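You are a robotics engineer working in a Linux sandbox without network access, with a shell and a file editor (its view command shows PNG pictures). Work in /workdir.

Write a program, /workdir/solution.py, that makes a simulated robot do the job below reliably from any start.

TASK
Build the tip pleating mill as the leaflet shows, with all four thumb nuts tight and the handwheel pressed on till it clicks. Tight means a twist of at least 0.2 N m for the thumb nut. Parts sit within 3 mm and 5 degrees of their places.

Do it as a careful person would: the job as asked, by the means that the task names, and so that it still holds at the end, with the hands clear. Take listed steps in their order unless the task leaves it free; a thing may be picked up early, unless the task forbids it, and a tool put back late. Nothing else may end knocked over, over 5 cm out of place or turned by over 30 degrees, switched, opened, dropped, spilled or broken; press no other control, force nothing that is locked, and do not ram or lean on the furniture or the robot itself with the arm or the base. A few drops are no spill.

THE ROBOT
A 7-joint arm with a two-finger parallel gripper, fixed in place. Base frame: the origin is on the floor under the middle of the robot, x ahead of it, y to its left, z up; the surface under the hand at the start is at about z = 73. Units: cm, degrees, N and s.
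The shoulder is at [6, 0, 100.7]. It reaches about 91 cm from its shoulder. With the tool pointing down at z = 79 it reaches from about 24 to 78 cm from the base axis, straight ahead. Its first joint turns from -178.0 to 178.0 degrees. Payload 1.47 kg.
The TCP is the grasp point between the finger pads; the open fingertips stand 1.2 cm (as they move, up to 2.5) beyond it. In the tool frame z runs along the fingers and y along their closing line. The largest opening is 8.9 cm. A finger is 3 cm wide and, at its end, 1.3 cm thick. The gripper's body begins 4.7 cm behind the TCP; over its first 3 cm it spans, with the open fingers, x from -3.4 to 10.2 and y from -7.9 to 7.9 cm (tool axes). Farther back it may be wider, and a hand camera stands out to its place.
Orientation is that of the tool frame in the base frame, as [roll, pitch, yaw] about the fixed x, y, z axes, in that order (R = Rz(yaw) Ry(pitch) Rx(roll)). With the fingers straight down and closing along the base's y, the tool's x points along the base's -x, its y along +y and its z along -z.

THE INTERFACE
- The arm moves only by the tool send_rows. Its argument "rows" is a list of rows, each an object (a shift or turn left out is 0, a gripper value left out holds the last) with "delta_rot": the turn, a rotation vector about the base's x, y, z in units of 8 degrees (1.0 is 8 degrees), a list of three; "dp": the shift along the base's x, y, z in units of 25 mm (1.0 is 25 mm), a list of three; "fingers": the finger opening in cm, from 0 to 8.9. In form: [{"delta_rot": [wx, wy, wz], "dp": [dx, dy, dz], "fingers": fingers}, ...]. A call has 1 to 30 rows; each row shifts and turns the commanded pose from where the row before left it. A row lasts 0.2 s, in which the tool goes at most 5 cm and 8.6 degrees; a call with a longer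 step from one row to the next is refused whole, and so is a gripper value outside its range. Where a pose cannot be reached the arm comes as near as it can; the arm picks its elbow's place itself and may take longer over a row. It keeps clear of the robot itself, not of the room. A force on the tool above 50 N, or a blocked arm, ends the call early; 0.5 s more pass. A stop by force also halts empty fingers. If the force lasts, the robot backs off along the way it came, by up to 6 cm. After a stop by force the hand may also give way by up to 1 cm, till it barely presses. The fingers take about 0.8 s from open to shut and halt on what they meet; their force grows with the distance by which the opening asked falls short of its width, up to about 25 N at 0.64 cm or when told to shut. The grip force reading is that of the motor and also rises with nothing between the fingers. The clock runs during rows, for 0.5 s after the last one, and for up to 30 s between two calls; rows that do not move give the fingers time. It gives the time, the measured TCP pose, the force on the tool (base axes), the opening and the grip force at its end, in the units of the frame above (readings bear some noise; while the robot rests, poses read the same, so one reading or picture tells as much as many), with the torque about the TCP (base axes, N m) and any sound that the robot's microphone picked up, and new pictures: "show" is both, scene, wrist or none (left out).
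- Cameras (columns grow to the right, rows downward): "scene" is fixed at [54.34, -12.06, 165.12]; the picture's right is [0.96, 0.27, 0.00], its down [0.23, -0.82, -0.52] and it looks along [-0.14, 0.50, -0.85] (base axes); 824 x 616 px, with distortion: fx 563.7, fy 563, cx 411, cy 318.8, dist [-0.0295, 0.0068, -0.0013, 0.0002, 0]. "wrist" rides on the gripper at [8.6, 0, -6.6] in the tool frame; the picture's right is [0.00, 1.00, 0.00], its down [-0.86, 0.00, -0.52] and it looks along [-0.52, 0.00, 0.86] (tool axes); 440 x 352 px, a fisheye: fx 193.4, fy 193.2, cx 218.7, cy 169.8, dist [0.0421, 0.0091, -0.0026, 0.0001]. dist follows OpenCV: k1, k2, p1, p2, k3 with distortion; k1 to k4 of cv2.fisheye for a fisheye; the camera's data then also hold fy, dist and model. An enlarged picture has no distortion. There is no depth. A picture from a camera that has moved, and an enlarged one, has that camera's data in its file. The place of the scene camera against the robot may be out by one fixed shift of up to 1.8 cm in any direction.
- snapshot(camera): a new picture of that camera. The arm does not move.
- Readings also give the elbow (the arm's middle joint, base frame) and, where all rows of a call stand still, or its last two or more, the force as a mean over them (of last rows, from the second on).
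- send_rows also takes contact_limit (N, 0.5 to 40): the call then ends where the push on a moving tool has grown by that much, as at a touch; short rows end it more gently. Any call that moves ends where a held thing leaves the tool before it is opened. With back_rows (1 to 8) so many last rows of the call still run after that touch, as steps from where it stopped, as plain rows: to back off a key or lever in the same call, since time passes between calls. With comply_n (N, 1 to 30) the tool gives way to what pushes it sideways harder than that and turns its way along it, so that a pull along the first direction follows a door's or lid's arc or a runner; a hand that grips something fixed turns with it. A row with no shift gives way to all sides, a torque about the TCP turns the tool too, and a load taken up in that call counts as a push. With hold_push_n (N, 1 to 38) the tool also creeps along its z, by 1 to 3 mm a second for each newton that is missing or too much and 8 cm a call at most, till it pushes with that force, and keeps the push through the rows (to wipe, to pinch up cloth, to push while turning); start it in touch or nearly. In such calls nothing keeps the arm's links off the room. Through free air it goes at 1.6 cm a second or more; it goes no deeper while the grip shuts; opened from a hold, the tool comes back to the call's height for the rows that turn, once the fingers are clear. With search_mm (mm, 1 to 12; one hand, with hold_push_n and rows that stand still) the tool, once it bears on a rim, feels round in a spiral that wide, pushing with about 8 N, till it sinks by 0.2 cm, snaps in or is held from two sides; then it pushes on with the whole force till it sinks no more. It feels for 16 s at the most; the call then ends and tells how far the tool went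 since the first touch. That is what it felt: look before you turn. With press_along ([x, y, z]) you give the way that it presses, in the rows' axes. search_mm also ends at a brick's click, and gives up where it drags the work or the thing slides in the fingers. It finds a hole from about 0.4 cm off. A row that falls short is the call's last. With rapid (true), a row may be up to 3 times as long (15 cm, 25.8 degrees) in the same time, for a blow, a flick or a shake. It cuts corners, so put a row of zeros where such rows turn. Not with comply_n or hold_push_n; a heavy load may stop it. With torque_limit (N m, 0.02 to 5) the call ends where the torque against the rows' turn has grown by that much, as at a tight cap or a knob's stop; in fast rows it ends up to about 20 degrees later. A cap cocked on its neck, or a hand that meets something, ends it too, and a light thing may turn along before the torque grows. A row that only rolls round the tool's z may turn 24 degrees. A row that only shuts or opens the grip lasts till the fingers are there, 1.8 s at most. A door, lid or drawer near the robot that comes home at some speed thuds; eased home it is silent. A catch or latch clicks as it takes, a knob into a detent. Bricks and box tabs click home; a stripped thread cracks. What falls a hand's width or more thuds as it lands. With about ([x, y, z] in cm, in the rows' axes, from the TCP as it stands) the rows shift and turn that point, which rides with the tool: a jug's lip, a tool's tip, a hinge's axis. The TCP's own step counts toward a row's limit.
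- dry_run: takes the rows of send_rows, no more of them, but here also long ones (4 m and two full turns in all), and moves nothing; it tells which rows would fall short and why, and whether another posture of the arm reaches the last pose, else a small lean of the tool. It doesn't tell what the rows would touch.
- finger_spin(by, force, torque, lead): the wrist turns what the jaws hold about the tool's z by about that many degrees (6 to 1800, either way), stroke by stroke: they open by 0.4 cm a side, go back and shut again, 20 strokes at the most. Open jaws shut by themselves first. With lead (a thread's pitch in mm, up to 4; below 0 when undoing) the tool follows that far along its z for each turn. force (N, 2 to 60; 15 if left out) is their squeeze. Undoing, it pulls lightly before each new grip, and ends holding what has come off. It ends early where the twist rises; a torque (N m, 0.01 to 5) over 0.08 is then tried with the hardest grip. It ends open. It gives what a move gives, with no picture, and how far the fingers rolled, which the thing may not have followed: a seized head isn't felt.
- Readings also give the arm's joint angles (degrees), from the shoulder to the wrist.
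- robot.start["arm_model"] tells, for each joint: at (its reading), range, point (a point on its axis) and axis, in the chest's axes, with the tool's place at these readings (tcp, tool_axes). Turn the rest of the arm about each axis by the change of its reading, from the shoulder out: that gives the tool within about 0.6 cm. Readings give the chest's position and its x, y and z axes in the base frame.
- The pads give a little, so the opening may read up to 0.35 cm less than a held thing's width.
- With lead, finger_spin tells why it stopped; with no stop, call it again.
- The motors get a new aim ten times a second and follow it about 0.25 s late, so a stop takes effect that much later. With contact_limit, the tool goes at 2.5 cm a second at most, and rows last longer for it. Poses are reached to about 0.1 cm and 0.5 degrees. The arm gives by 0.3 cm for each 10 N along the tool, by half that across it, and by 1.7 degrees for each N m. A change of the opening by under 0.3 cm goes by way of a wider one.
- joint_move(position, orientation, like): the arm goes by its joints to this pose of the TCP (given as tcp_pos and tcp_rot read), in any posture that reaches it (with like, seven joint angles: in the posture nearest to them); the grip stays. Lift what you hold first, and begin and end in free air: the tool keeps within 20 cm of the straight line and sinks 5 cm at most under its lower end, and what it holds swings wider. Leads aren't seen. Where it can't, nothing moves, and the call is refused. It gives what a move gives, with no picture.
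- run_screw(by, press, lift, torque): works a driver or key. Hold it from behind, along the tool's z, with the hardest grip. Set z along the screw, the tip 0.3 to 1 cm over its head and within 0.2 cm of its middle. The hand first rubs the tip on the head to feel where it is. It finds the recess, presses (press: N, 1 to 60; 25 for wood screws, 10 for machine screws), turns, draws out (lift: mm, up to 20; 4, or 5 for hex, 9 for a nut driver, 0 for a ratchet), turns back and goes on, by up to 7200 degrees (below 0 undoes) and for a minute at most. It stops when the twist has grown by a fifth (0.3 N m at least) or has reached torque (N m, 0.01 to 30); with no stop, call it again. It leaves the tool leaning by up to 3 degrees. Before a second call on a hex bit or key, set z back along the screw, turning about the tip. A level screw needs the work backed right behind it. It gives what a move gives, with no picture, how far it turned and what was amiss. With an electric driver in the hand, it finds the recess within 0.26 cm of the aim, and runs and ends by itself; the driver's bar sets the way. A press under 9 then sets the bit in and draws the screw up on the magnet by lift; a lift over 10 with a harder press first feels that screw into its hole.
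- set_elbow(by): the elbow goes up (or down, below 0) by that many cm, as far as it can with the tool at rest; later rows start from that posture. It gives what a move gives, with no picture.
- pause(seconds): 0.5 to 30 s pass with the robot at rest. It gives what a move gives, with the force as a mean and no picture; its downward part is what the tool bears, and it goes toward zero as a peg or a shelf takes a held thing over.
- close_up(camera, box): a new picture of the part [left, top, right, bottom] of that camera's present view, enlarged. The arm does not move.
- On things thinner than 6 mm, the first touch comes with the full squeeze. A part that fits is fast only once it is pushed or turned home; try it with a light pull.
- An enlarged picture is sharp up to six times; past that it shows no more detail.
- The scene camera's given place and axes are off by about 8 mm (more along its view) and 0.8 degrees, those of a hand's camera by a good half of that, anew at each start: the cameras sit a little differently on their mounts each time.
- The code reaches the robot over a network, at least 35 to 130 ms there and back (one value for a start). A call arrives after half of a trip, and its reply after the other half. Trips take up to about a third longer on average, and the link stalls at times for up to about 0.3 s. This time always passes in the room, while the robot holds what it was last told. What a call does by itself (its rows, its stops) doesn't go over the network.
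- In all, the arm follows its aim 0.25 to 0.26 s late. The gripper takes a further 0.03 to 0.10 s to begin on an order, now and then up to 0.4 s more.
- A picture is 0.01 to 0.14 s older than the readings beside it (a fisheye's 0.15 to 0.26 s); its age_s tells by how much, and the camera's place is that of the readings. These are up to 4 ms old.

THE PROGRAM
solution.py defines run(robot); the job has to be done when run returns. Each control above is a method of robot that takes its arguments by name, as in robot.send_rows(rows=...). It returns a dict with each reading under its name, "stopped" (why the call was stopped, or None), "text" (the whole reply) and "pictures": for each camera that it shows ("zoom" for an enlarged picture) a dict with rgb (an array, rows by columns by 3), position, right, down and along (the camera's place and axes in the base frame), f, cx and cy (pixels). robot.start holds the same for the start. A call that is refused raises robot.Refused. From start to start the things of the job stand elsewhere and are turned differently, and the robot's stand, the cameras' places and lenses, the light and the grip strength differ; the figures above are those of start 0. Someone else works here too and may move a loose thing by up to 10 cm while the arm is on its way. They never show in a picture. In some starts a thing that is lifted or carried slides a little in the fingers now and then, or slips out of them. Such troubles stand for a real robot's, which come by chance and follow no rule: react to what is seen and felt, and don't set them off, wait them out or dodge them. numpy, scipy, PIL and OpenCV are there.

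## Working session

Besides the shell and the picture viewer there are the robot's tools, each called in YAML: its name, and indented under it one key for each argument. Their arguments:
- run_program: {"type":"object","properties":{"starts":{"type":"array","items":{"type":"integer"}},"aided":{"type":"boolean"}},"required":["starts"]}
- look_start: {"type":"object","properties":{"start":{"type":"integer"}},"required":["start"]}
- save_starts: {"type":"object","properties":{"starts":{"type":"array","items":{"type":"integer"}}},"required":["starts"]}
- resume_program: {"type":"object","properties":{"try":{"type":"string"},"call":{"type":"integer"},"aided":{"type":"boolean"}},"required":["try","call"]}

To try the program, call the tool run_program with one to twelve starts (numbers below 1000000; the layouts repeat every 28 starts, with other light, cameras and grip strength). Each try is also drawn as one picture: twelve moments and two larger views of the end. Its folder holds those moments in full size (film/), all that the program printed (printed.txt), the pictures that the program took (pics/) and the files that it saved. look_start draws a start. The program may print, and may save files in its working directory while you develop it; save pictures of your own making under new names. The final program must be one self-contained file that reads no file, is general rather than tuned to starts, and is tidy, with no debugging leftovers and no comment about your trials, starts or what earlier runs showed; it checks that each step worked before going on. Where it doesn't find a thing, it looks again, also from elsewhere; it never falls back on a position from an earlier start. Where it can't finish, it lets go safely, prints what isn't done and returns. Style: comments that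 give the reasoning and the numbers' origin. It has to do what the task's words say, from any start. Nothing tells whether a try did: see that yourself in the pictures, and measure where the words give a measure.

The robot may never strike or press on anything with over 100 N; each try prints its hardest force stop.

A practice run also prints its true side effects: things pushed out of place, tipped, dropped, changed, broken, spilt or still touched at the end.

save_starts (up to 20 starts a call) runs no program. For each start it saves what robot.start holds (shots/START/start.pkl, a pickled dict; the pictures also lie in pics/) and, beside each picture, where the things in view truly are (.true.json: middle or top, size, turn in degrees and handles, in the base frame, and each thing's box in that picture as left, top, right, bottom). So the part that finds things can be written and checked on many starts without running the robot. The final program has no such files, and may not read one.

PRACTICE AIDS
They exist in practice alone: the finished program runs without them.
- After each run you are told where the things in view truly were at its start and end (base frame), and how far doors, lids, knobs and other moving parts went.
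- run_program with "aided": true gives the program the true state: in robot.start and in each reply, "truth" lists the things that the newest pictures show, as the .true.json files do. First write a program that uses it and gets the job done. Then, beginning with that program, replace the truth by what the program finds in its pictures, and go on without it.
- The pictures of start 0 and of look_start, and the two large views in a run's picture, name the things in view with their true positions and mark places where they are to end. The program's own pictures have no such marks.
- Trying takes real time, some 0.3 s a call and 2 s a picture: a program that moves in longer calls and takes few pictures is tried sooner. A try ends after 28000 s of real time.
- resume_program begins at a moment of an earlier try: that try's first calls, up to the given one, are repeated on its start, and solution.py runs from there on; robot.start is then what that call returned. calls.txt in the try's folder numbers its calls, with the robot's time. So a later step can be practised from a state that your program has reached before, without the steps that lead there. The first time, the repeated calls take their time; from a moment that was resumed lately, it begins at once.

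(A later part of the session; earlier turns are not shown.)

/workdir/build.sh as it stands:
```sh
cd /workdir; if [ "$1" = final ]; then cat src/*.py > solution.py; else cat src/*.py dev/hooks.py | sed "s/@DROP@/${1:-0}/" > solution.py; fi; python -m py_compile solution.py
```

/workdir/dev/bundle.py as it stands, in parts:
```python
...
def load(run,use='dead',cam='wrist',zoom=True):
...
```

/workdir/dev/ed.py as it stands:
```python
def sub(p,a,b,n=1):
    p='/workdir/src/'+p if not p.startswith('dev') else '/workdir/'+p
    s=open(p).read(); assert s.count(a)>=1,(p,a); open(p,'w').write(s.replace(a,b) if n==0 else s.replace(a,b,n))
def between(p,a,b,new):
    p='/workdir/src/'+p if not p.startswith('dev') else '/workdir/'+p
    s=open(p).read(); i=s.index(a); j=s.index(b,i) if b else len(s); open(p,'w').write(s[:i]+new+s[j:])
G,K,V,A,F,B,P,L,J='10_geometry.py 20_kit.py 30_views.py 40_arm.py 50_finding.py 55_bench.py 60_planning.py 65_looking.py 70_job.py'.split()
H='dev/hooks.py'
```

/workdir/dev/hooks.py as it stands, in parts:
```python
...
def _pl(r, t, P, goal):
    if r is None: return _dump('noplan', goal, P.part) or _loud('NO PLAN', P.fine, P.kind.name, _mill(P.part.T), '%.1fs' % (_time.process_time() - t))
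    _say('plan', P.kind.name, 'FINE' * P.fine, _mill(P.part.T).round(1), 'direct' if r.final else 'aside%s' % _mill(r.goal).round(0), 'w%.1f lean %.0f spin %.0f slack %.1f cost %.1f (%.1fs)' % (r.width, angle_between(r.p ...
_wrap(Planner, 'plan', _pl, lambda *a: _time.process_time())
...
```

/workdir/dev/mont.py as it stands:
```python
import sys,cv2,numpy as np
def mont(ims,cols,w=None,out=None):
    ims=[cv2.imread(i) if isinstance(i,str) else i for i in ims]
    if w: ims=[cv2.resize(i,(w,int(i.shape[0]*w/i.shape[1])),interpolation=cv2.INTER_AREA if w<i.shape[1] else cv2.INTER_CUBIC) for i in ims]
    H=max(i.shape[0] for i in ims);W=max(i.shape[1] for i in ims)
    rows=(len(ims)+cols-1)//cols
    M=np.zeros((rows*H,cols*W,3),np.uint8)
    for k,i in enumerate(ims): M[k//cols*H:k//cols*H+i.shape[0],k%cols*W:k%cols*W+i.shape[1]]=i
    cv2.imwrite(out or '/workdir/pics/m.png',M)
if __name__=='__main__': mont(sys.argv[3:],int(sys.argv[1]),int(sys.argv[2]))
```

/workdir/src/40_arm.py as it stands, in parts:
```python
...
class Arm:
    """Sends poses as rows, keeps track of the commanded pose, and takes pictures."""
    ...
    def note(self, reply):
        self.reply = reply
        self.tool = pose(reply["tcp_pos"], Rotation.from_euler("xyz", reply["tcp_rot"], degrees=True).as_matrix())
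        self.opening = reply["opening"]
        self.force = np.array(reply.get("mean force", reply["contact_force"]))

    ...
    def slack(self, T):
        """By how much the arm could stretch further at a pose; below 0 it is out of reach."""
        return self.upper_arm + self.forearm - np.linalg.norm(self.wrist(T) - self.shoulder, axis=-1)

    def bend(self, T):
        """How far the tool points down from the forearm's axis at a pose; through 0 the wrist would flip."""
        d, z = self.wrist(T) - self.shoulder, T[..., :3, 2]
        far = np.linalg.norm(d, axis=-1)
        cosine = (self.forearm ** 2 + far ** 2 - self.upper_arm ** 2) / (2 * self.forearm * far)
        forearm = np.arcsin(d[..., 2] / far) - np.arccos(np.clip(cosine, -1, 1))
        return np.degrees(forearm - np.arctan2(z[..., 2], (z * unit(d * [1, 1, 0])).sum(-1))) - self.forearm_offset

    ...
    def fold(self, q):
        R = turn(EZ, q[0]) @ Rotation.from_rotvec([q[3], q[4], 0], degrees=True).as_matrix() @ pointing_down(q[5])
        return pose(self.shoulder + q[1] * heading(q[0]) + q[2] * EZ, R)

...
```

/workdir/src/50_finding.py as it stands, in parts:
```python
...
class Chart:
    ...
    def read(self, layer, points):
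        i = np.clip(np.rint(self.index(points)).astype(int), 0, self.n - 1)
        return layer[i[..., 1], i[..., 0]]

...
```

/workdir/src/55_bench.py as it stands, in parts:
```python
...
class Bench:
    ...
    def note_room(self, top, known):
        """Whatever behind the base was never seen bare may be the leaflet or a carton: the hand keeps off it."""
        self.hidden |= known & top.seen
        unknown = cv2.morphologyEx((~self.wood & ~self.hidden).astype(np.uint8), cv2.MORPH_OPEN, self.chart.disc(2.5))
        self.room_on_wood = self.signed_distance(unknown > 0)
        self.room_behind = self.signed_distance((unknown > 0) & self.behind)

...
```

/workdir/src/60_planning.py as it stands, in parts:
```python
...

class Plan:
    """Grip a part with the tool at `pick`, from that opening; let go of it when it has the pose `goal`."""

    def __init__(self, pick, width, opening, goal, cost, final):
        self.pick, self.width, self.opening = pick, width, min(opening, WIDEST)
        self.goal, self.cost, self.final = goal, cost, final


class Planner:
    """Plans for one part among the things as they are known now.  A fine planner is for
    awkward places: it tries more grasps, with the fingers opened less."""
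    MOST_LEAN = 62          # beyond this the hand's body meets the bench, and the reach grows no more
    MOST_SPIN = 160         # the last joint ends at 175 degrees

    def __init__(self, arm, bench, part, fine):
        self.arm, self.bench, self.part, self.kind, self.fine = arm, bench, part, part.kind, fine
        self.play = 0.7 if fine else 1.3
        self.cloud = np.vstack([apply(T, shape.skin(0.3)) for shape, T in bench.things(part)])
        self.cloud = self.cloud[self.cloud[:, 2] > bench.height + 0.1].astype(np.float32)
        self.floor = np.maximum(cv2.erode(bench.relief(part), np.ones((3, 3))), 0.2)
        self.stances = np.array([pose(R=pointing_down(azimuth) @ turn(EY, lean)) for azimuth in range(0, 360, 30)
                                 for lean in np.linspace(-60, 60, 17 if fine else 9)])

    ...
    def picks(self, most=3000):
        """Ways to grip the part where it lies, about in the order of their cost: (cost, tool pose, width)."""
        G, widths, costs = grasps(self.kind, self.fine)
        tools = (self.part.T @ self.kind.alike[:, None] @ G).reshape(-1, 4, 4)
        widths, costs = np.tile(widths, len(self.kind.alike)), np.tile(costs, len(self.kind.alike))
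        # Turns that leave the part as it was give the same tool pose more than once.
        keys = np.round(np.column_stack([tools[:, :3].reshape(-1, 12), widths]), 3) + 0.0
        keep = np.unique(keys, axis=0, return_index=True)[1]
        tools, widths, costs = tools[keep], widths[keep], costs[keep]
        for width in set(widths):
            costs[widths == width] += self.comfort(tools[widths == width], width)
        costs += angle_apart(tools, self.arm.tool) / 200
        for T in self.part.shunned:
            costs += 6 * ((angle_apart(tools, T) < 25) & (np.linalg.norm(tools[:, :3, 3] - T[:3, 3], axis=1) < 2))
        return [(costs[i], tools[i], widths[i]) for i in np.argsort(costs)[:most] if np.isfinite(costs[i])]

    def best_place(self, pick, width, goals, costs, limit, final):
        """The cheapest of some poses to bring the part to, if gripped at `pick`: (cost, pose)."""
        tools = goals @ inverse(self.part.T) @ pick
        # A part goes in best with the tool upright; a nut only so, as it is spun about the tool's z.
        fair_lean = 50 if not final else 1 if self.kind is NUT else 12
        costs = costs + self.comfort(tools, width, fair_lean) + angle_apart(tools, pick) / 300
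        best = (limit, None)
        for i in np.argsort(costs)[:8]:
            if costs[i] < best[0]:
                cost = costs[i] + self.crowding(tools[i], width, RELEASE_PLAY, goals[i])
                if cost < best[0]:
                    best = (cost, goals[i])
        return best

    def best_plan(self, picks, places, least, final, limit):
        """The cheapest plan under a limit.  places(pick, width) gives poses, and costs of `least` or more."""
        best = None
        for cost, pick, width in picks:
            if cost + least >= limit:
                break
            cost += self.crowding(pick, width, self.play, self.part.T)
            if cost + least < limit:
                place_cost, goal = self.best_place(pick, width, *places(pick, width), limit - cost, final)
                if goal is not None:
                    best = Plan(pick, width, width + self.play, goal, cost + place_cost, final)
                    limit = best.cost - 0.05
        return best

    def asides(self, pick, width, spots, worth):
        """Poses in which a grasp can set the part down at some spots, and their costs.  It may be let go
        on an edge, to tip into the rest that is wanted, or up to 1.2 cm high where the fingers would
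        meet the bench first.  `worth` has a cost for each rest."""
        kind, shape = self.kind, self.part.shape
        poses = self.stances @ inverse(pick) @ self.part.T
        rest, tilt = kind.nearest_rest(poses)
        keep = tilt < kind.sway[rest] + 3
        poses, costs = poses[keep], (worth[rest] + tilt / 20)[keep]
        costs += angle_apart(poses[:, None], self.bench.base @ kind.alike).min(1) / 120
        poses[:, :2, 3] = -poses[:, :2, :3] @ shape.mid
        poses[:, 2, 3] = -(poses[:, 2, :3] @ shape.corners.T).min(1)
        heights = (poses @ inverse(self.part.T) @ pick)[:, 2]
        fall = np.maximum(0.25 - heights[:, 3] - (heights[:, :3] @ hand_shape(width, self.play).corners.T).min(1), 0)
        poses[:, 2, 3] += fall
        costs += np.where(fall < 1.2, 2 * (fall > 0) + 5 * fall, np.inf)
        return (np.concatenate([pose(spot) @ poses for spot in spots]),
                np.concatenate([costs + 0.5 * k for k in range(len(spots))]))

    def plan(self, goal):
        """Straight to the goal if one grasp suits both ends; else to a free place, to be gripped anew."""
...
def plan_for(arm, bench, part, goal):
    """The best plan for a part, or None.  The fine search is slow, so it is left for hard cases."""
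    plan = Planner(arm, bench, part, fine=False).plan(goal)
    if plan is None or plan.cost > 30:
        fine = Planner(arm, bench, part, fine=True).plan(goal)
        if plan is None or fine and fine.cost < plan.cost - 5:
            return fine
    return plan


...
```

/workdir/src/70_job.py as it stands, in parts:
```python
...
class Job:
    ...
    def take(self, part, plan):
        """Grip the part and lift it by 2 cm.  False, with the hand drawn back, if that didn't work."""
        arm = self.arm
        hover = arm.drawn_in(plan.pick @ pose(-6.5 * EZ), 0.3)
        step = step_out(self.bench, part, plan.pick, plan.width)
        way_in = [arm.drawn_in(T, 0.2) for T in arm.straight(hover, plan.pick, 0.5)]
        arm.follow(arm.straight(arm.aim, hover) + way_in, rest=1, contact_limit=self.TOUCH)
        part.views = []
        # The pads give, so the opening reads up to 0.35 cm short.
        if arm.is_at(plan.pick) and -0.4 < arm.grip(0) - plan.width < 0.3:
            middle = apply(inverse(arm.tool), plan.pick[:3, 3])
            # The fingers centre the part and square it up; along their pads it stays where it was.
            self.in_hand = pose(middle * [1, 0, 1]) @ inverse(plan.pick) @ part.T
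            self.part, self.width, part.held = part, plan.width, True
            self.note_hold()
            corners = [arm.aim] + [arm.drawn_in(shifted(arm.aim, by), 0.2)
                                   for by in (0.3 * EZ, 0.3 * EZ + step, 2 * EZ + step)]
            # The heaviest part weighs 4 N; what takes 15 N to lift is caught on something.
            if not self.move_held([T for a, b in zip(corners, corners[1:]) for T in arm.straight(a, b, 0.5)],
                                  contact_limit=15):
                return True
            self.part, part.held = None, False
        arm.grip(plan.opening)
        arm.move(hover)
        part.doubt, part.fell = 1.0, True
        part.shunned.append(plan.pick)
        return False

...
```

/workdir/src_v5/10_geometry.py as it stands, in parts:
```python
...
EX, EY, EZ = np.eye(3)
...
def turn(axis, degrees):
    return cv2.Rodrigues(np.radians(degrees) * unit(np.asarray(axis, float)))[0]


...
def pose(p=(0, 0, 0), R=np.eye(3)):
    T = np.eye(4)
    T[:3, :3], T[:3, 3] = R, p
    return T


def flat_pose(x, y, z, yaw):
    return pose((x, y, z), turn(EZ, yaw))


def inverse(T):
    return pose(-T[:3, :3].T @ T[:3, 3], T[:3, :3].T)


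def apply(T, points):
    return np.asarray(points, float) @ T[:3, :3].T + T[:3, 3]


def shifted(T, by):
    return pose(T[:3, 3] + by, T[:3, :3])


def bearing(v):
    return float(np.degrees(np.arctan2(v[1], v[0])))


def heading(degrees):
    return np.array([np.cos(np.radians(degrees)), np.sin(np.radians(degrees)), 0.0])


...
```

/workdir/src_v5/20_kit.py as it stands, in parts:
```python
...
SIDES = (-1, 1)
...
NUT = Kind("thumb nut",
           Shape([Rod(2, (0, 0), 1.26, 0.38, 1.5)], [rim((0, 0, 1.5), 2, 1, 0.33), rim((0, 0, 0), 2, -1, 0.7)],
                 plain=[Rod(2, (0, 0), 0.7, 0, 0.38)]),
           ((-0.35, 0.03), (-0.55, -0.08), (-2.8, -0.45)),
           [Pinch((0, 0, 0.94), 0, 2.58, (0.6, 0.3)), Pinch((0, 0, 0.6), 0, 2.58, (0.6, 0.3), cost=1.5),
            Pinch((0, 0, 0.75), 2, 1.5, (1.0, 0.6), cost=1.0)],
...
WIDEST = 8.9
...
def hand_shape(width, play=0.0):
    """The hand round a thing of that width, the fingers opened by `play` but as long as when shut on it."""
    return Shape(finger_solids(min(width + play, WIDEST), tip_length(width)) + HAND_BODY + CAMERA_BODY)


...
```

```bash
cd /workdir && ls runs/031_start199 | head -30 && grep -n "white" runs/031_start199/log.txt | head -30; cat dev/lib.py; ls dev
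```

```text
calls.txt
film
film.png
log.txt
noplan074.pkl
noplan077.pkl
noplan080.pkl
pics
printed.txt
solution.py
29:[54 137s] plan white block  [-17.1  -9.    0. ] direct w1.8 lean 0 spin -138 slack 25.4 cost 2.8 (1.3s)
30:[57 142s] examine white block True sup 0.73 rest 0 tilt 0 moved [ 0.15 -0.12  0.  ] 
31:[57 142s] plan white block  [-16.9  -9.    0. ] direct w1.8 lean 0 spin -139 slack 25.4 cost 2.8 (1.0s)
32:[60 150s] grip white block  sup 0.63/0.62 d [ 0.03 -0.02  0.01] rot 0.0 
33:[61 152s] take white block True o 1.78 J7 148/139 off [-0.07 -0.11  1.91]
34:[63 158s] hold white block  sup 0.72/0.72 d [-0. -0.  0.] rot 0.0 
38:[68 170s] !! felt white block [' [-0.08, -0.15, -6.18]'] stopped in row 5: it sank and bears agai
39:[69 171s] push white block True short 0.02 F [-1.  -2.7  4.8]
40:[72 175s] confirm white block True 1 sup 0.76 [-0.03  0.02 -0.  ] 
41:[72 175s] plan white block  [-27.9  26.    0. ] aside[-27.   3.   0.] w7.6 lean 60 spin -72 slack 0.4 cost 17.1 (0.6s)
42:[74 180s] !! survey wrist white[-28.  26.]>[-29.  32.] missing - 1.4s
43:[74 180s] !! examine white block False
44:[74 180s] !! NO PLAN False white block [-28.7   31.99   0.  ] 0.1s
45:[74 180s] !! NO PLAN True white block [-28.7   31.99   0.  ] 4.5s
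46:[77 190s] examine white block True sup 0.70 rest 0 tilt 0 moved [-0.05 -0.06  0.  ] 
47:[77 190s] !! NO PLAN False white block [-28.69  31.91   0.  ] 0.2s
48:[77 190s] !! NO PLAN True white block [-28.69  31.91   0.  ] 1.6s
49:[80 194s] examine white block True sup 0.70 rest 0 tilt 0 moved [ 0.01 -0.05  0.  ] 
50:[80 194s] !! NO PLAN False white block [-28.64  31.88   0.  ] 0.2s
51:[80 194s] !! NO PLAN True white block [-28.64  31.88   0.  ] 1.7s
52:[83 198s] examine white block True sup 0.70 rest 0 tilt 0 moved [-0.02  0.03  0.  ] 
53:[83 198s] !! NO PLAN False white block [-28.67  31.89   0.  ] 0.2s
54:[83 198s] !! NO PLAN True white block [-28.67  31.89   0.  ] 1.5s
55:[83 198s] !! NO PLAN False white block [-28.67  31.89   0.  ] 0.2s
56:[83 198s] !! NO PLAN True white block [-28.67  31.89   0.  ] 1.6s
57:[86 205s] examine white block True sup 0.70 rest 0 tilt 0 moved [ 0.01 -0.02  0.  ] 
58:[86 205s] !! NO PLAN False white block [-28.66  31.88   0.  ] 0.1s
59:[86 205s] !! NO PLAN True white block [-28.66  31.88   0.  ] 1.5s
60:[89 209s] examine white block True sup 0.70 rest 0 tilt 0 moved [-0.02  0.01  0.  ] 
61:[89 209s] !! NO PLAN False white block [-28.68  31.88   0.  ] 0.2s
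import glob,pickle,sys,json,os
for f in sorted(glob.glob('/workdir/src/*.py')): exec(compile(open(f).read(),f,'exec'))
sys.path.insert(0,'/workdir/dev')
from mont import mont
np.set_printoptions(precision=3,suppress=True,linewidth=170)
def draw(view,shape,T,col=(0,255,0),im=None,k=2,step=0.15,screens=()):
    if im is None: im=cv2.resize(view.rgb[...,::-1],None,fx=k,fy=k,interpolation=cv2.INTER_CUBIC)
    p,_=shape.edges(apply(inverse(T),view.eye),step)
    p=apply(T,p); p=p[~view.hidden(p,screens)]
    for u in view.project(p):
        if u[0]>-1e3: cv2.circle(im,tuple(int(x) for x in ((u+.5)*k-.5)*16),12,col,-1,cv2.LINE_AA,4)
    return im
SHAPES={k.name:k.shape for k,_ in STEPS}; KINDS={k.name:k for k,_ in STEPS}
b1.pkl
b1.py
b2.pkl
b3.py
base0.py
base1.py
bases.pkl
bundle.py
col.py
collect.py
d0.py
d1.py
d2.py
d3.py
d4.py
d5.py
d6.py
d7.py
d8.py
e1.py
e2.py
e3.py
e4.py
ed.py
exp1.py
exp2.py
exp3.py
exp4.py
exp5.py
exp6.py
f1.py
f2.py
f3.py
g1.py
hooks.py
lib.py
mont.py
ortho0.py
p1.py
p2.py
p3.py
p4.py
pairs.pkl
r3.sh
t1.py
t2.py
t3.py
t4.py
t5.py
t6.py
t7.py
t8.py
t9.py
tray.pkl
two.sh
w1.py
```

View /workdir/runs/031_start199/film.png

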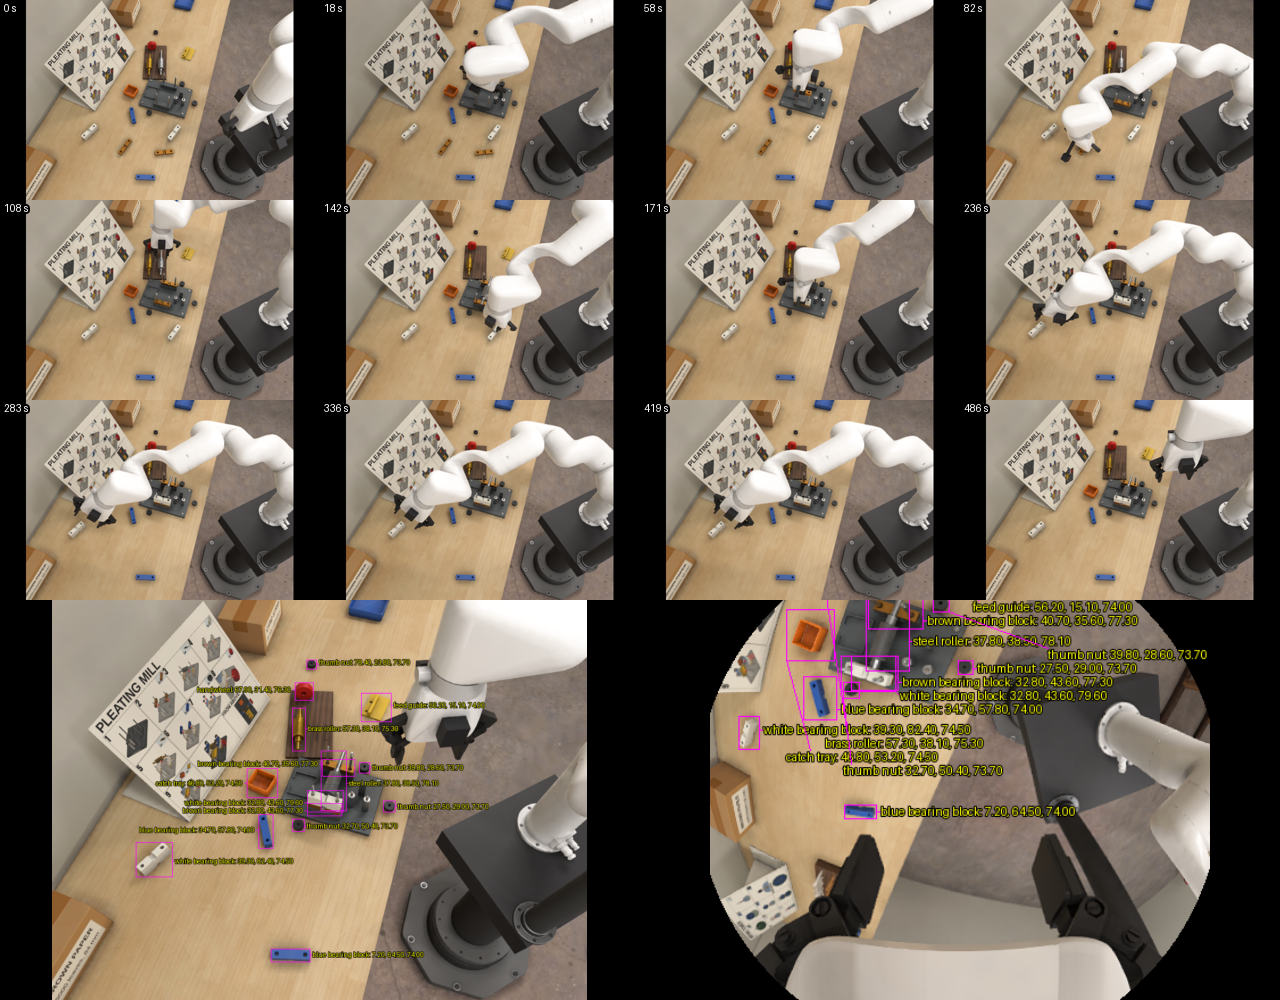

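```bash
cd /workdir && cat dev/p4.py | head -40; grep -h "survey.*\]>\[" runs/0*/log.txt 2>/dev/null | wc -l; for f in runs/0*/log.txt; do grep -H -m3 -B1 "examine .* False" $f | grep "\]>\[" | head -2; done | cut -c1-150 | tail -40
```

```text
exec(open('/workdir/dev/p3.py').read().split("def chain")[0])
arm,b=state(8,14); p=b.parts[14]; goal=b.base@pose(STEPS[14][1])
print(apply(inverse(b.base),p.middle))
pl=plan_for(arm,b,p,goal); print(inverse(p.T)@pl.pick)
inh=inverse(pl.pick)@p.T; arm.tool=arm.aim=shifted(pl.pick,2*EZ); arm.opening=0.8; p.held=True
arm.reply=dict(arm.reply); arm.reply['joint angles']=[0]*6+[-arm.spin(arm.tool)]
over=b.height+STUD_TOP+0.8-apply(pl.goal,p.shape.corners)[:,2].min()
for T in way_over(arm,b,shifted(pl.goal,(over+1.2)*EZ)@inverse(inh),apply(inh,p.shape.skin(1.0))):
    print(apply(inverse(b.base),T[:3,3]).round(1), round(arm.spin(T)))
119
runs/015_start0/log.txt-[51 106s] !! survey wrist brown[ 0. 17.]>[-7. 17.] missing - 0.7s
runs/017_start14/log.txt-[60 133s] !! survey wrist white[-3. 20.]>[ 3. 16.] missing - 1.0s
runs/017_start4/log.txt-[175 478s] !! survey wrist thumb[  4. -14.]>[ -1. -16.] missing - 0.6s
runs/017_start7/log.txt-[108 212s] !! survey wrist blue [-9. 17.]>[-1. 18.] missing - 0.6s
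runs/020_start32/log.txt-[15 40s] !! survey wrist brown[ 1. 21.]>[11. 20.] missing - 0.8s
runs/020_start36/log.txt-[35 78s] !! survey wrist brown[-34.  16.]>[-35.  10.] missing - 0.5s
runs/020_start6/log.txt-[163 470s] !! survey wrist thumb[13. -5.]>[10.  0.] missing - 0.5s
runs/021_start6/log.txt-[96 200s] !! survey wrist feed [13. -7.]>[ 22. -12.] missing - 2.5s
runs/023_start69/log.txt-[39 87s] !! survey wrist brown[-28. -13.]>[-34. -12.] missing - 1.4s
runs/030_start85/log.txt-[36 79s] !! survey wrist brown[-41.  14.]>[-48.  16.] missing - 0.9s
runs/031_start197/log.txt-[98 230s] !! survey wrist blue [-22. -13.]>[-16. -15.] missing - 1.1s
runs/031_start199/log.txt-[74 180s] !! survey wrist white[-28.  26.]>[-29.  32.] missing - 1.4s
runs/031_start205/log.txt-[117 264s] !! survey wrist blue [-44.  20.]>[-37.  18.] missing - 0.8s
```

```bash
cd /workdir && cat > dev/q1.py <<'EOF'
exec(open('/workdir/dev/lib.py').read())
class R: pass
for s in range(20):
    r=R(); r.start=pickle.load(open(f'/workdir/shots/{s}/start.pkl','rb')); a=Arm(r)
    f=glob.glob(f'/workdir/shots/{s}/**/*scene*.true.json',recursive=True)[0]; t=json.load(open(f))
    t=t if isinstance(t,list) else t['things']
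    out=[]
    for x in t:
        if x['name'] in('leaflet','roller board') or 'base' in x['name'] or 'carton' in x['name']: continue
        c=np.array(x.get('centre',x.get('middle'))); out.append((round(float(np.hypot(*(c-a.shoulder)[:2])),1),x['name'][:9]))
    print(s,a.shoulder.round(1),sorted(out)[::-1][:4])
print(a.upper_arm,a.forearm,a.hand_length,a.wrist_offset)
for lean in (30,45,55,62,66,70,75,80):
    row=[]
    for z in (73.3,74.5,76):
        best=None
        for rad in np.arange(70,100,.1):
            T=a.fold([0,rad,0,0,-lean,0]); 
            H=hand_shape(0.0)
            pts=apply(T,H.corners); tip=apply(T,H.hulls[0]); low=tip[tip[:,2].argmin()]
            T=shifted(T,(z-low[2])*EZ)
            if a.slack(T)>0.1: best=(round(low[0]-a.shoulder[0],1),round(apply(T,np.vstack(H.hulls[8:]))[:,2].min()-73,1),round(a.bend(T)))
        row.append(best)
    print(lean,[tuple(float(v) for v in b) for b in row])
EOF
python dev/q1.py
```

```text
0 [  6.    0.  100.7] [(78.7, 'blue bear'), (75.7, 'white bea'), (74.4, 'handwheel'), (72.1, 'brown bea')]
1 [  6.   -0.  100.7] [(70.8, 'brown bea'), (70.6, 'thumb nut'), (64.9, 'thumb nut'), (64.3, 'white bea')]
2 [  6.    0.  100.7] [(81.5, 'thumb nut'), (69.1, 'handwheel'), (67.5, 'feed guid'), (66.9, 'white bea')]
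3 [  6.    0.  100.7] [(83.2, 'white bea'), (76.2, 'thumb nut'), (69.4, 'handwheel'), (68.8, 'brown bea')]
4 [  6.    0.  100.7] [(77.4, 'feed guid'), (75.3, 'brown bea'), (73.1, 'white bea'), (71.9, 'handwheel')]
5 [  6.   -0.  100.7] [(83.1, 'feed guid'), (67.8, 'blue bear'), (64.4, 'thumb nut'), (63.6, 'blue bear')]
6 [  6.    0.  100.7] [(72.2, 'handwheel'), (70.5, 'thumb nut'), (69.2, 'blue bear'), (67.5, 'brass rol')]
7 [  6.    0.  100.7] [(69.3, 'thumb nut'), (69.2, 'handwheel'), (64.3, 'brass rol'), (61.5, 'blue bear')]
8 [  6.    0.  100.7] [(79.1, 'brown bea'), (76.0, 'thumb nut'), (69.2, 'handwheel'), (68.0, 'white bea')]
9 [  6.    0.  100.7] [(79.9, 'thumb nut'), (75.2, 'blue bear'), (66.6, 'blue bear'), (66.3, 'handwheel')]
10 [  6.    0.  100.7] [(72.7, 'brown bea'), (69.7, 'blue bear'), (68.3, 'thumb nut'), (67.8, 'brown bea')]
11 [  6.   -0.  100.7] [(72.4, 'handwheel'), (65.9, 'brass rol'), (65.1, 'thumb nut'), (64.3, 'catch tra')]
12 [  6.    0.  100.7] [(72.4, 'handwheel'), (68.1, 'feed guid'), (65.9, 'brass rol'), (62.4, 'thumb nut')]
13 [  6.    0.  100.7] [(81.7, 'white bea'), (80.1, 'thumb nut'), (74.9, 'blue bear'), (74.7, 'blue bear')]
14 [  6.    0.  100.7] [(77.3, 'thumb nut'), (73.4, 'handwheel'), (70.3, 'thumb nut'), (69.8, 'white bea')]
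15 [  6.   -0.  100.7] [(85.7, 'thumb nut'), (80.1, 'handwheel'), (72.8, 'brown bea'), (72.0, 'brass rol')]
16 [  6.    0.  100.7] [(83.6, 'thumb nut'), (82.9, 'white bea'), (75.4, 'handwheel'), (72.8, 'blue bear')]
17 [  6.    0.  100.7] [(80.1, 'handwheel'), (79.6, 'brown con'), (72.9, 'brass rol'), (69.1, 'steel rol')]
18 [  6.   -0.  100.7] [(70.9, 'handwheel'), (65.3, 'brass rol'), (63.9, 'blue bear'), (62.5, 'thumb nut')]
19 [  6.   -0.  100.7] [(78.7, 'feed guid'), (69.2, 'handwheel'), (67.9, 'blue bear'), (64.9, 'white bea')]
29.76865129628818 35.116164369133486 24.680085 7.597588598425494
30 [(83.2, 5.8, 38.0), (83.3, 7.0, 39.0), (83.4, 8.5, 40.0)]
45 [(86.9, 4.3, 17.0), (87.2, 5.5, 19.0), (87.4, 7.0, 20.0)]
55 [(88.2, 2.5, 4.0), (88.5, 3.7, 5.0), (88.9, 5.2, 7.0)]
62 [(88.3, 1.2, -7.0), (88.7, 2.4, -5.0), (89.1, 3.9, -4.0)]
66 [(88.2, 0.5, -12.0), (88.6, 1.7, -11.0), (89.1, 3.2, -9.0)]
70 [(87.8, -0.3, -18.0), (88.2, 0.9, -17.0), (88.8, 2.4, -15.0)]
75 [(87.6, -1.2, -11.0), (87.8, -0.0, -10.0), (88.1, 1.5, -23.0)]
80 [(88.4, -2.2, -18.0), (88.6, -1.0, -18.0), (88.9, 0.5, -16.0)]
```

```bash
cd /workdir && cat > dev/q2.py <<'EOF'
exec(open('/workdir/dev/lib.py').read())
class R: pass
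def load(path, s):
    d=pickle.load(open(path,'rb'))
    r=R(); r.start=pickle.load(open(f'/workdir/shots/{s}/start.pkl','rb')); arm=Arm(r); arm.note(d['reply']); arm.aim=arm.tool.copy(); arm.mount=d['mount']
    b=Bench(d['base'],arm.shoulder); b.board=d['board']; n=b.zone.size
    b.wood=np.unpackbits(d['wood'])[:n].reshape(b.zone.shape)>0; b.hidden=np.unpackbits(d['hidden'])[:n].reshape(b.zone.shape)>0
    class Top: seen=np.zeros_like(b.zone)
    b.note_room(Top,b.hidden)
    for p,(T,pl,fe,sa,he) in zip(b.parts,d['parts']): p.T,p.placed,p.fell,p.set_aside,p.held=T,pl,fe,sa,he
    return arm,b,b.parts[d['part']],d['goal']
if __name__=='__main__':
    arm,b,p,goal=load('/workdir/runs/031_start199/noplan080.pkl',3)
    az=bearing(p.middle-arm.shoulder)
    for q in (b.parts[0],p,b.parts[6],b.parts[8],b.parts[14]):
        T0,pl0=q.T,q.placed; q.placed=False; Tp=p.T
        if q is not p: p.T=None
        row=[]
        for skew in ((0,15,30,45,60,75,90) if q.kind is not NUT else (0,)):
            lo,hi=80,94
            while hi-lo>0.3:
                m=(lo+hi)/2; c=arm.shoulder+m*heading(az); q.T=flat_pose(c[0],c[1],73,az+90+skew)
                ok=Planner(arm,b,q,True).plan(goal) is not None
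                lo,hi=(m,hi) if ok else (lo,m)
            row.append(round(lo,1))
        print(q.kind.name,row,flush=True); q.T,q.placed=T0,pl0; p.T=Tp
EOF
time python dev/q2.py
```

```text
brown block [91.4, 90.9, 87.9, 85.5, 86.8, 87.9, 87.7]
white block [92.7, 92.0, 89.6, 86.1, 87.0, 88.3, 88.3]
blue block [92.0, 91.4, 88.5, 85.7, 86.8, 87.9, 88.1]
thumb nut [88.5]
feed guide [90.9, 90.1, 87.9, 84.4, 86.1, 87.4, 87.7]
real	3m3.205s
user	2m52.300s
sys	0m3.257s
```

```bash
cd /workdir && cat > /tmp/e.py <<'EOF'
exec(open('/workdir/dev/ed.py').read())
between(P,'class Plan:','class Planner:','''class Plan:
    """Grip a part with the tool at `pick`, from that opening, which leaves it at the pose `gripped`;
    let go of it when it has the pose `goal`."""

    def __init__(self, pick, width, opening, gripped, goal, cost, final):
        self.pick, self.width, self.opening = pick, width, min(opening, WIDEST)
        self.gripped, self.goal, self.cost, self.final = gripped, goal, cost, final


''')
sub(P,'''    awkward places: it tries more grasps, with the fingers opened less."""''','''    awkward places: it tries more grasps, with the fingers opened less.  With `askew` the hand meets
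    the part's near end by that many degrees off square, and the fingers turn it as they shut."""''')
sub(P,'''    def __init__(self, arm, bench, part, fine):''','''    def __init__(self, arm, bench, part, fine, askew=0):''')
sub(P,'''        self.play = 0.7 if fine else 1.3
''','''        self.play = 3.5 if askew else 0.7 if fine else 1.3
        ends = apply(part.T, self.kind.pinches[0].middle + np.outer(SIDES, self.kind.pinches[0].room))
        near_end = min(ends, key=lambda end: np.linalg.norm(end - arm.shoulder))
        self.gripped = pose(near_end, turn(EZ, askew)) @ pose(-near_end) @ part.T
''')
sub(P,"tools = (self.part.T @ self.kind.alike[:, None] @ G)","tools = (self.gripped @ self.kind.alike[:, None] @ G)")
sub(P,"tools = goals @ inverse(self.part.T) @ pick","tools = goals @ inverse(self.gripped) @ pick")
sub(P,"Plan(pick, width, width + self.play, goal,","Plan(pick, width, width + self.play, self.gripped, goal,")
sub(P,"poses = self.stances @ inverse(pick) @ self.part.T","poses = self.stances @ inverse(pick) @ self.gripped")
sub(P,"heights = (poses @ inverse(self.part.T) @ pick)","heights = (poses @ inverse(self.gripped) @ pick)")
sub(P,'''            return fine
    return plan
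''','''            plan = fine
    # At the end of its reach the hand can only point away from the robot, whichever way the part lies.
    for askew in (20, -20, 35, -35):
        plan = plan or Planner(arm, bench, part, fine=True, askew=askew).plan(goal)
    return plan
''')
sub(J,"@ inverse(plan.pick) @ part.T","@ inverse(plan.pick) @ plan.gripped")
sub(H,"'FINE' * P.fine,","'FINE' * P.fine, 'ASKEW' * (P.play > 3),")
EOF
python /tmp/e.py && grep -n "part\.T" src/60_planning.py && sed -i 's/ok=Planner(arm,b,q,True).plan(goal) is not None/ok=plan_for(arm,b,q,goal) is not None/; s/(0,15,30,45,60,75,90) if/(30,45,60,-45) if/; s/for q in (b.parts\[0\],p,b.parts\[6\],b.parts\[8\],b.parts\[14\])/pl=plan_for(arm,b,p,goal); print(pl.cost,pl.width,pl.opening,pl.final,angle_apart(pl.gripped,p.T),arm.slack(pl.pick),inverse(pl.gripped)@pl.pick,sep="\\n")\n    for q in (b.parts[0],p,b.parts[14])/' dev/q2.py && time python dev/q2.py
```

```text
51:        ends = apply(part.T, self.kind.pinches[0].middle + np.outer(SIDES, self.kind.pinches[0].room))
53:        self.gripped = pose(near_end, turn(EZ, askew)) @ pose(-near_end) @ part.T
132:            cost += self.crowding(pick, width, self.play, self.part.T)
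163:        spots, rest = self.bench.free_spots(part), self.kind.nearest_rest(part.T)[0]
197:    foot = apply(part.T, part.shape.corners)[:, 2].min()
202:                   for shape, T in ((part.shape, part.T), (hand_shape(width), tool)))
24.43682755413828
1.8
5.3
False
19.99999999999992
0.3932857393928799
[[-0.     1.    -0.     0.   ]
 [ 0.707 -0.     0.707 -5.312]
 [ 0.707  0.    -0.707  3.176]
 [ 0.     0.     0.     1.   ]]
brown block [90.9, 89.6, 89.6, 90.9]
white block [92.2, 91.4, 90.1, 91.8]
feed guide [90.1, 89.4, 89.0, 90.9]
real	4m13.333s
user	3m54.185s
sys	0m4.434s
```

```bash
cd /workdir && sh build.sh && for s in 196 198 205; do echo == $s; grep '!!' runs/031_start$s/log.txt | cut -c1-170; done; sed -n '/^\[29[0-9] /,/^\[30[0-9] /p' runs/031_start196/log.txt | cut -c1-200 | head -30; grep -A12 '^\[300 ' runs/031_start196/log.txt | cut -c1-200 | head -30
```

```text
== 196
[19 59s] !! take brown block False o 3.05 J7 -132/-143 off [-0.03 -0.04  6.47]
[21 63s] !! survey wrist brown[-9. 17.]>[-6. 16.] missing - 1.3s
[34 83s] !! make_out brown block sup 0.66/0.66 4 [-5.8 16.4  0. ] rest 0 tilt 0 
[34 83s] !! examine brown block False
[41 132s] !! take brown block False o 3.11 J7 -137/-148 off [ 0.16 -0.22  6.41]
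[56 156s] !! make_out brown block sup 0.64/0.64 4 [-5.8 16.5  0. ] rest 0 tilt 0 
[56 156s] !! examine brown block False
[63 205s] !! take brown block False o 3.13 J7 -100/-138 off [-0.03  0.18  6.42]
[79 235s] !! make_out brown block sup 0.64/0.64 4 [-5.8 16.4  0. ] rest 0 tilt 0 
[79 235s] !! examine brown block False
[106 321s] !! make_out brown block sup 0.63/0.63 4 [-34.2  -4.8   0. ] rest 0 tilt 0 
[106 321s] !! examine brown block False
[128 404s] !! SLIP brown block [-33.8   -4.24   4.88] o 0.0
[132 408s] !! survey wrist +brown[-31.  -4.] missing - 1.6s
[141 424s] !! make_out brown block sup 0.62/0.62 4 [-31.4  -3.8   0. ] rest 0 tilt 0 
[203 590s] !! SLIP white block [-5.6  -0.23 17.36] o 0.0
[207 596s] !! survey wrist +white[-17.   2.] missing - 2.4s
[216 612s] !! make_out white block sup 0.72/0.72 4 [-16.9   1.5   0. ] rest 0 tilt 0 
[252 723s] !! SLIP blue block [-10.57  -1.58  16.86] o 0.0
[256 727s] !! survey wrist +blue [-12.  -2.] missing - 1.5s
[265 742s] !! make_out blue block sup 0.65/0.65 4 [-11.8  -1.9   0. ] rest 0 tilt 0 
[300 840s] !! HOLD UNSEEN thumb nut sup 0.27/0.30 d [ 0.72 -0.08 -0.76] rot 0.0
== 198
[48 113s] !! SLIP brown block [ 3.85  0.54 17.87] o 0.0
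[52 119s] !! survey wrist +brown[-8.  5.] missing - 2.2s
[61 136s] !! make_out brown block sup 0.67/0.67 4 [-8.   4.6  1.1] rest 0 tilt 2 
[88 216s] !! make_out brown block sup 0.65/0.65 4 [-19.5   4.8  -0.2] rest 0 tilt 0 
[88 216s] !! examine brown block False
[96 263s] !! SLIP brown block [-6.31  2.38 17.27] o 0.01
[100 270s] !! survey wrist +brown[-19.   4.] missing - 1.8s
[109 285s] !! make_out brown block sup 0.60/0.60 4 [-19.4   4.5   0. ] rest 0 tilt 0 
[221 560s] !! felt thumb nut [': [-0.05, 0.02, -0.04]'] stopped in row 5: it sank and bears agai
== 205
[15 26s] !! survey scene 13 missing ['steel roller', 'thumb nut'] 7.7s
[15 26s] !! survey wrist brown[-23.   1.]>[-17.  -1.] +steel[17.  5.] brass[14. 13.]>[15. 11.] thumb[-16.   0.]>[-11.  -2.] thumb[19. -4.]>[ 11. -10.] +thumb[23. -6.] han
[15 26s] !! survey wrist white[-28. -10.]>[-16.  13.] missing - 1.7s
[15 26s] !! survey wrist white[-22.  16.]>[-22. -11.] brass[16. 11.]>[18. 11.] missing - 1.8s
[17 51s] !! survey wrist brown[-35.   4.]>[-29.   2.] missing - 1.4s
[45 111s] !! survey wrist thumb[25. 26.]>[29. 23.] missing - 1.6s
[59 144s] !! survey wrist blue [-31.  16.]>[-25.  13.] missing - 1.2s
[80 187s] !! hold white block SLID sup 0.78/0.79 d [ 0.01 -0.    0.27] rot -0.0 
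[94 218s] !! hold brass roller SLID sup 0.64/0.65 d [-0.03 -0.01  0.35] rot 0.0 
[117 264s] !! survey wrist blue [-44.  20.]>[-37.  18.] missing - 0.8s
[117 264s] !! examine blue block False
[178 683s] !! survey wrist handw[30.  7.]>[29.  8.] feed [34. -7.]>[37. -8.] missing - 0.7s
[200 875s] !! survey wrist handw[29.  8.]>[29.  7.] missing - 0.7s
[271 1184s] !! SLIP feed guide [-0.81 -6.7  17.5 ] o 0.0
[275 1191s] !! survey wrist +feed [ 16. -11.] missing - 3.2s
[284 1207s] !! make_out feed guide sup 0.71/0.71 4 [ 16.2 -10.9   1.7] rest 1 tilt 0 
[293 1284s] !! SLIP feed guide [ 16.83 -10.79  11.62] o 0.02
[297 1289s] !! survey wrist +feed [ 17. -11.] missing - 1.9s
[306 1304s] !! make_out feed guide sup 0.71/0.71 4 [ 16.6 -10.6   1.7] rest 1 tilt 0 
[316 1373s] !! hold feed guide SLID sup 0.64/0.67 d [ 0.17  0.09 -0.14] rot -0.0 
[334 1413s] !! make_out feed guide sup 0.62/0.62 4 [ 20.3 -11.1   0. ] rest 0 tilt 0 
[334 1413s] !! examine feed guide False
[343 1469s] !! hold feed guide SLID sup 0.61/0.68 d [-0.01  0.    0.43] rot 2.2 
[361 1504s] !! make_out feed guide sup 0.66/0.66 4 [38.7 -6.1  0. ] rest 0 tilt 0 
[361 1504s] !! examine feed guide False
[291 822s]     send_rows ['stopped in row 15: the force on the tool changed by as much as was asked; the commanded pose now lies on the r'] F [0.3, 0.5, 1.0] o 1.8
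[291 826s] push blue block True short 0.00 F [0.3 0.5 1. ]
[294 829s] confirm blue block True 1 sup 0.73 [0.07 0.06 0.03] 
[294 829s] plan thumb nut  [ -1.1 -14.    0. ] direct w2.6 lean 0 spin -1 slack 31.7 cost 0.8 (1.0s)
[297 833s] examine thumb nut True sup 0.67 rest 0 tilt 0 moved [0.11 0.06 0.  ] 
[297 833s] plan thumb nut  [ -1.1 -13.9   0. ] direct w2.6 lean 0 spin -0 slack 31.5 cost 0.8 (0.9s)
[300 840s] !! HOLD UNSEEN thumb nut sup 0.27/0.30 d [ 0.72 -0.08 -0.76] rot 0.0
[300 840s] !! HOLD UNSEEN thumb nut sup 0.27/0.30 d [ 0.72 -0.08 -0.76] rot 0.0
[300 840s] grip thumb nut  sup 0.27/0.30 d [ 0.72 -0.08 -0.76] rot 0.0 
[301 843s] take thumb nut True o 2.6 J7 6/0 off [ 0.18 -0.04  1.96]
[303 846s] hold thumb nut  sup 0.72/0.73 d [-0.05 -0.    0.02] rot 0.0 
[305 849s]     send_rows ['stopped in row 6: the force on the tool changed by as much as was asked; the commanded pose now lies on the ro'] F [0.5, 0.3, 0.5] o 2.6
[305 851s] push thumb nut True short 0.03 F [0.5 0.3 0.5]
[308 854s]     finger_spin ['fingers rolled: 720.0', 'strokes: 6'] F [0.2, -0.7, 0.1] o 3.9
[310 904s]     finger_spin ['fingers rolled: 720.0', 'strokes: 6'] F [0.4, -0.2, -0.5] o 3.9
[312 955s]     finger_spin ['fingers rolled: 720.0', 'strokes: 5'] F [-0.2, -0.1, 1.2] o 3.9
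[314 996s]     finger_spin ['fingers rolled: 27.0', 'strokes: 2', 'stopped: the twist at the wrist rose to the torque asked for'] F [0.0, -0.3, 0.5] o 3.91
[316 1021s] confirm thumb nut True 1 sup 0.64 [-0.03 -0.04  0.01] 
[316 1021s] plan thumb nut  [12.3 -4.   0. ] direct w2.6 lean 0 spin -55 slack 20.6 cost 1.9 (5.9s)
[319 1032s] examine thumb nut True sup 0.70 rest 0 tilt 0 moved [0.01 0.06 0.  ] 
[319 1032s] plan thumb nut  [12.3 -3.9  0. ] direct w2.6 lean 0 spin -54 slack 20.5 cost 1.6 (4.9s)
```

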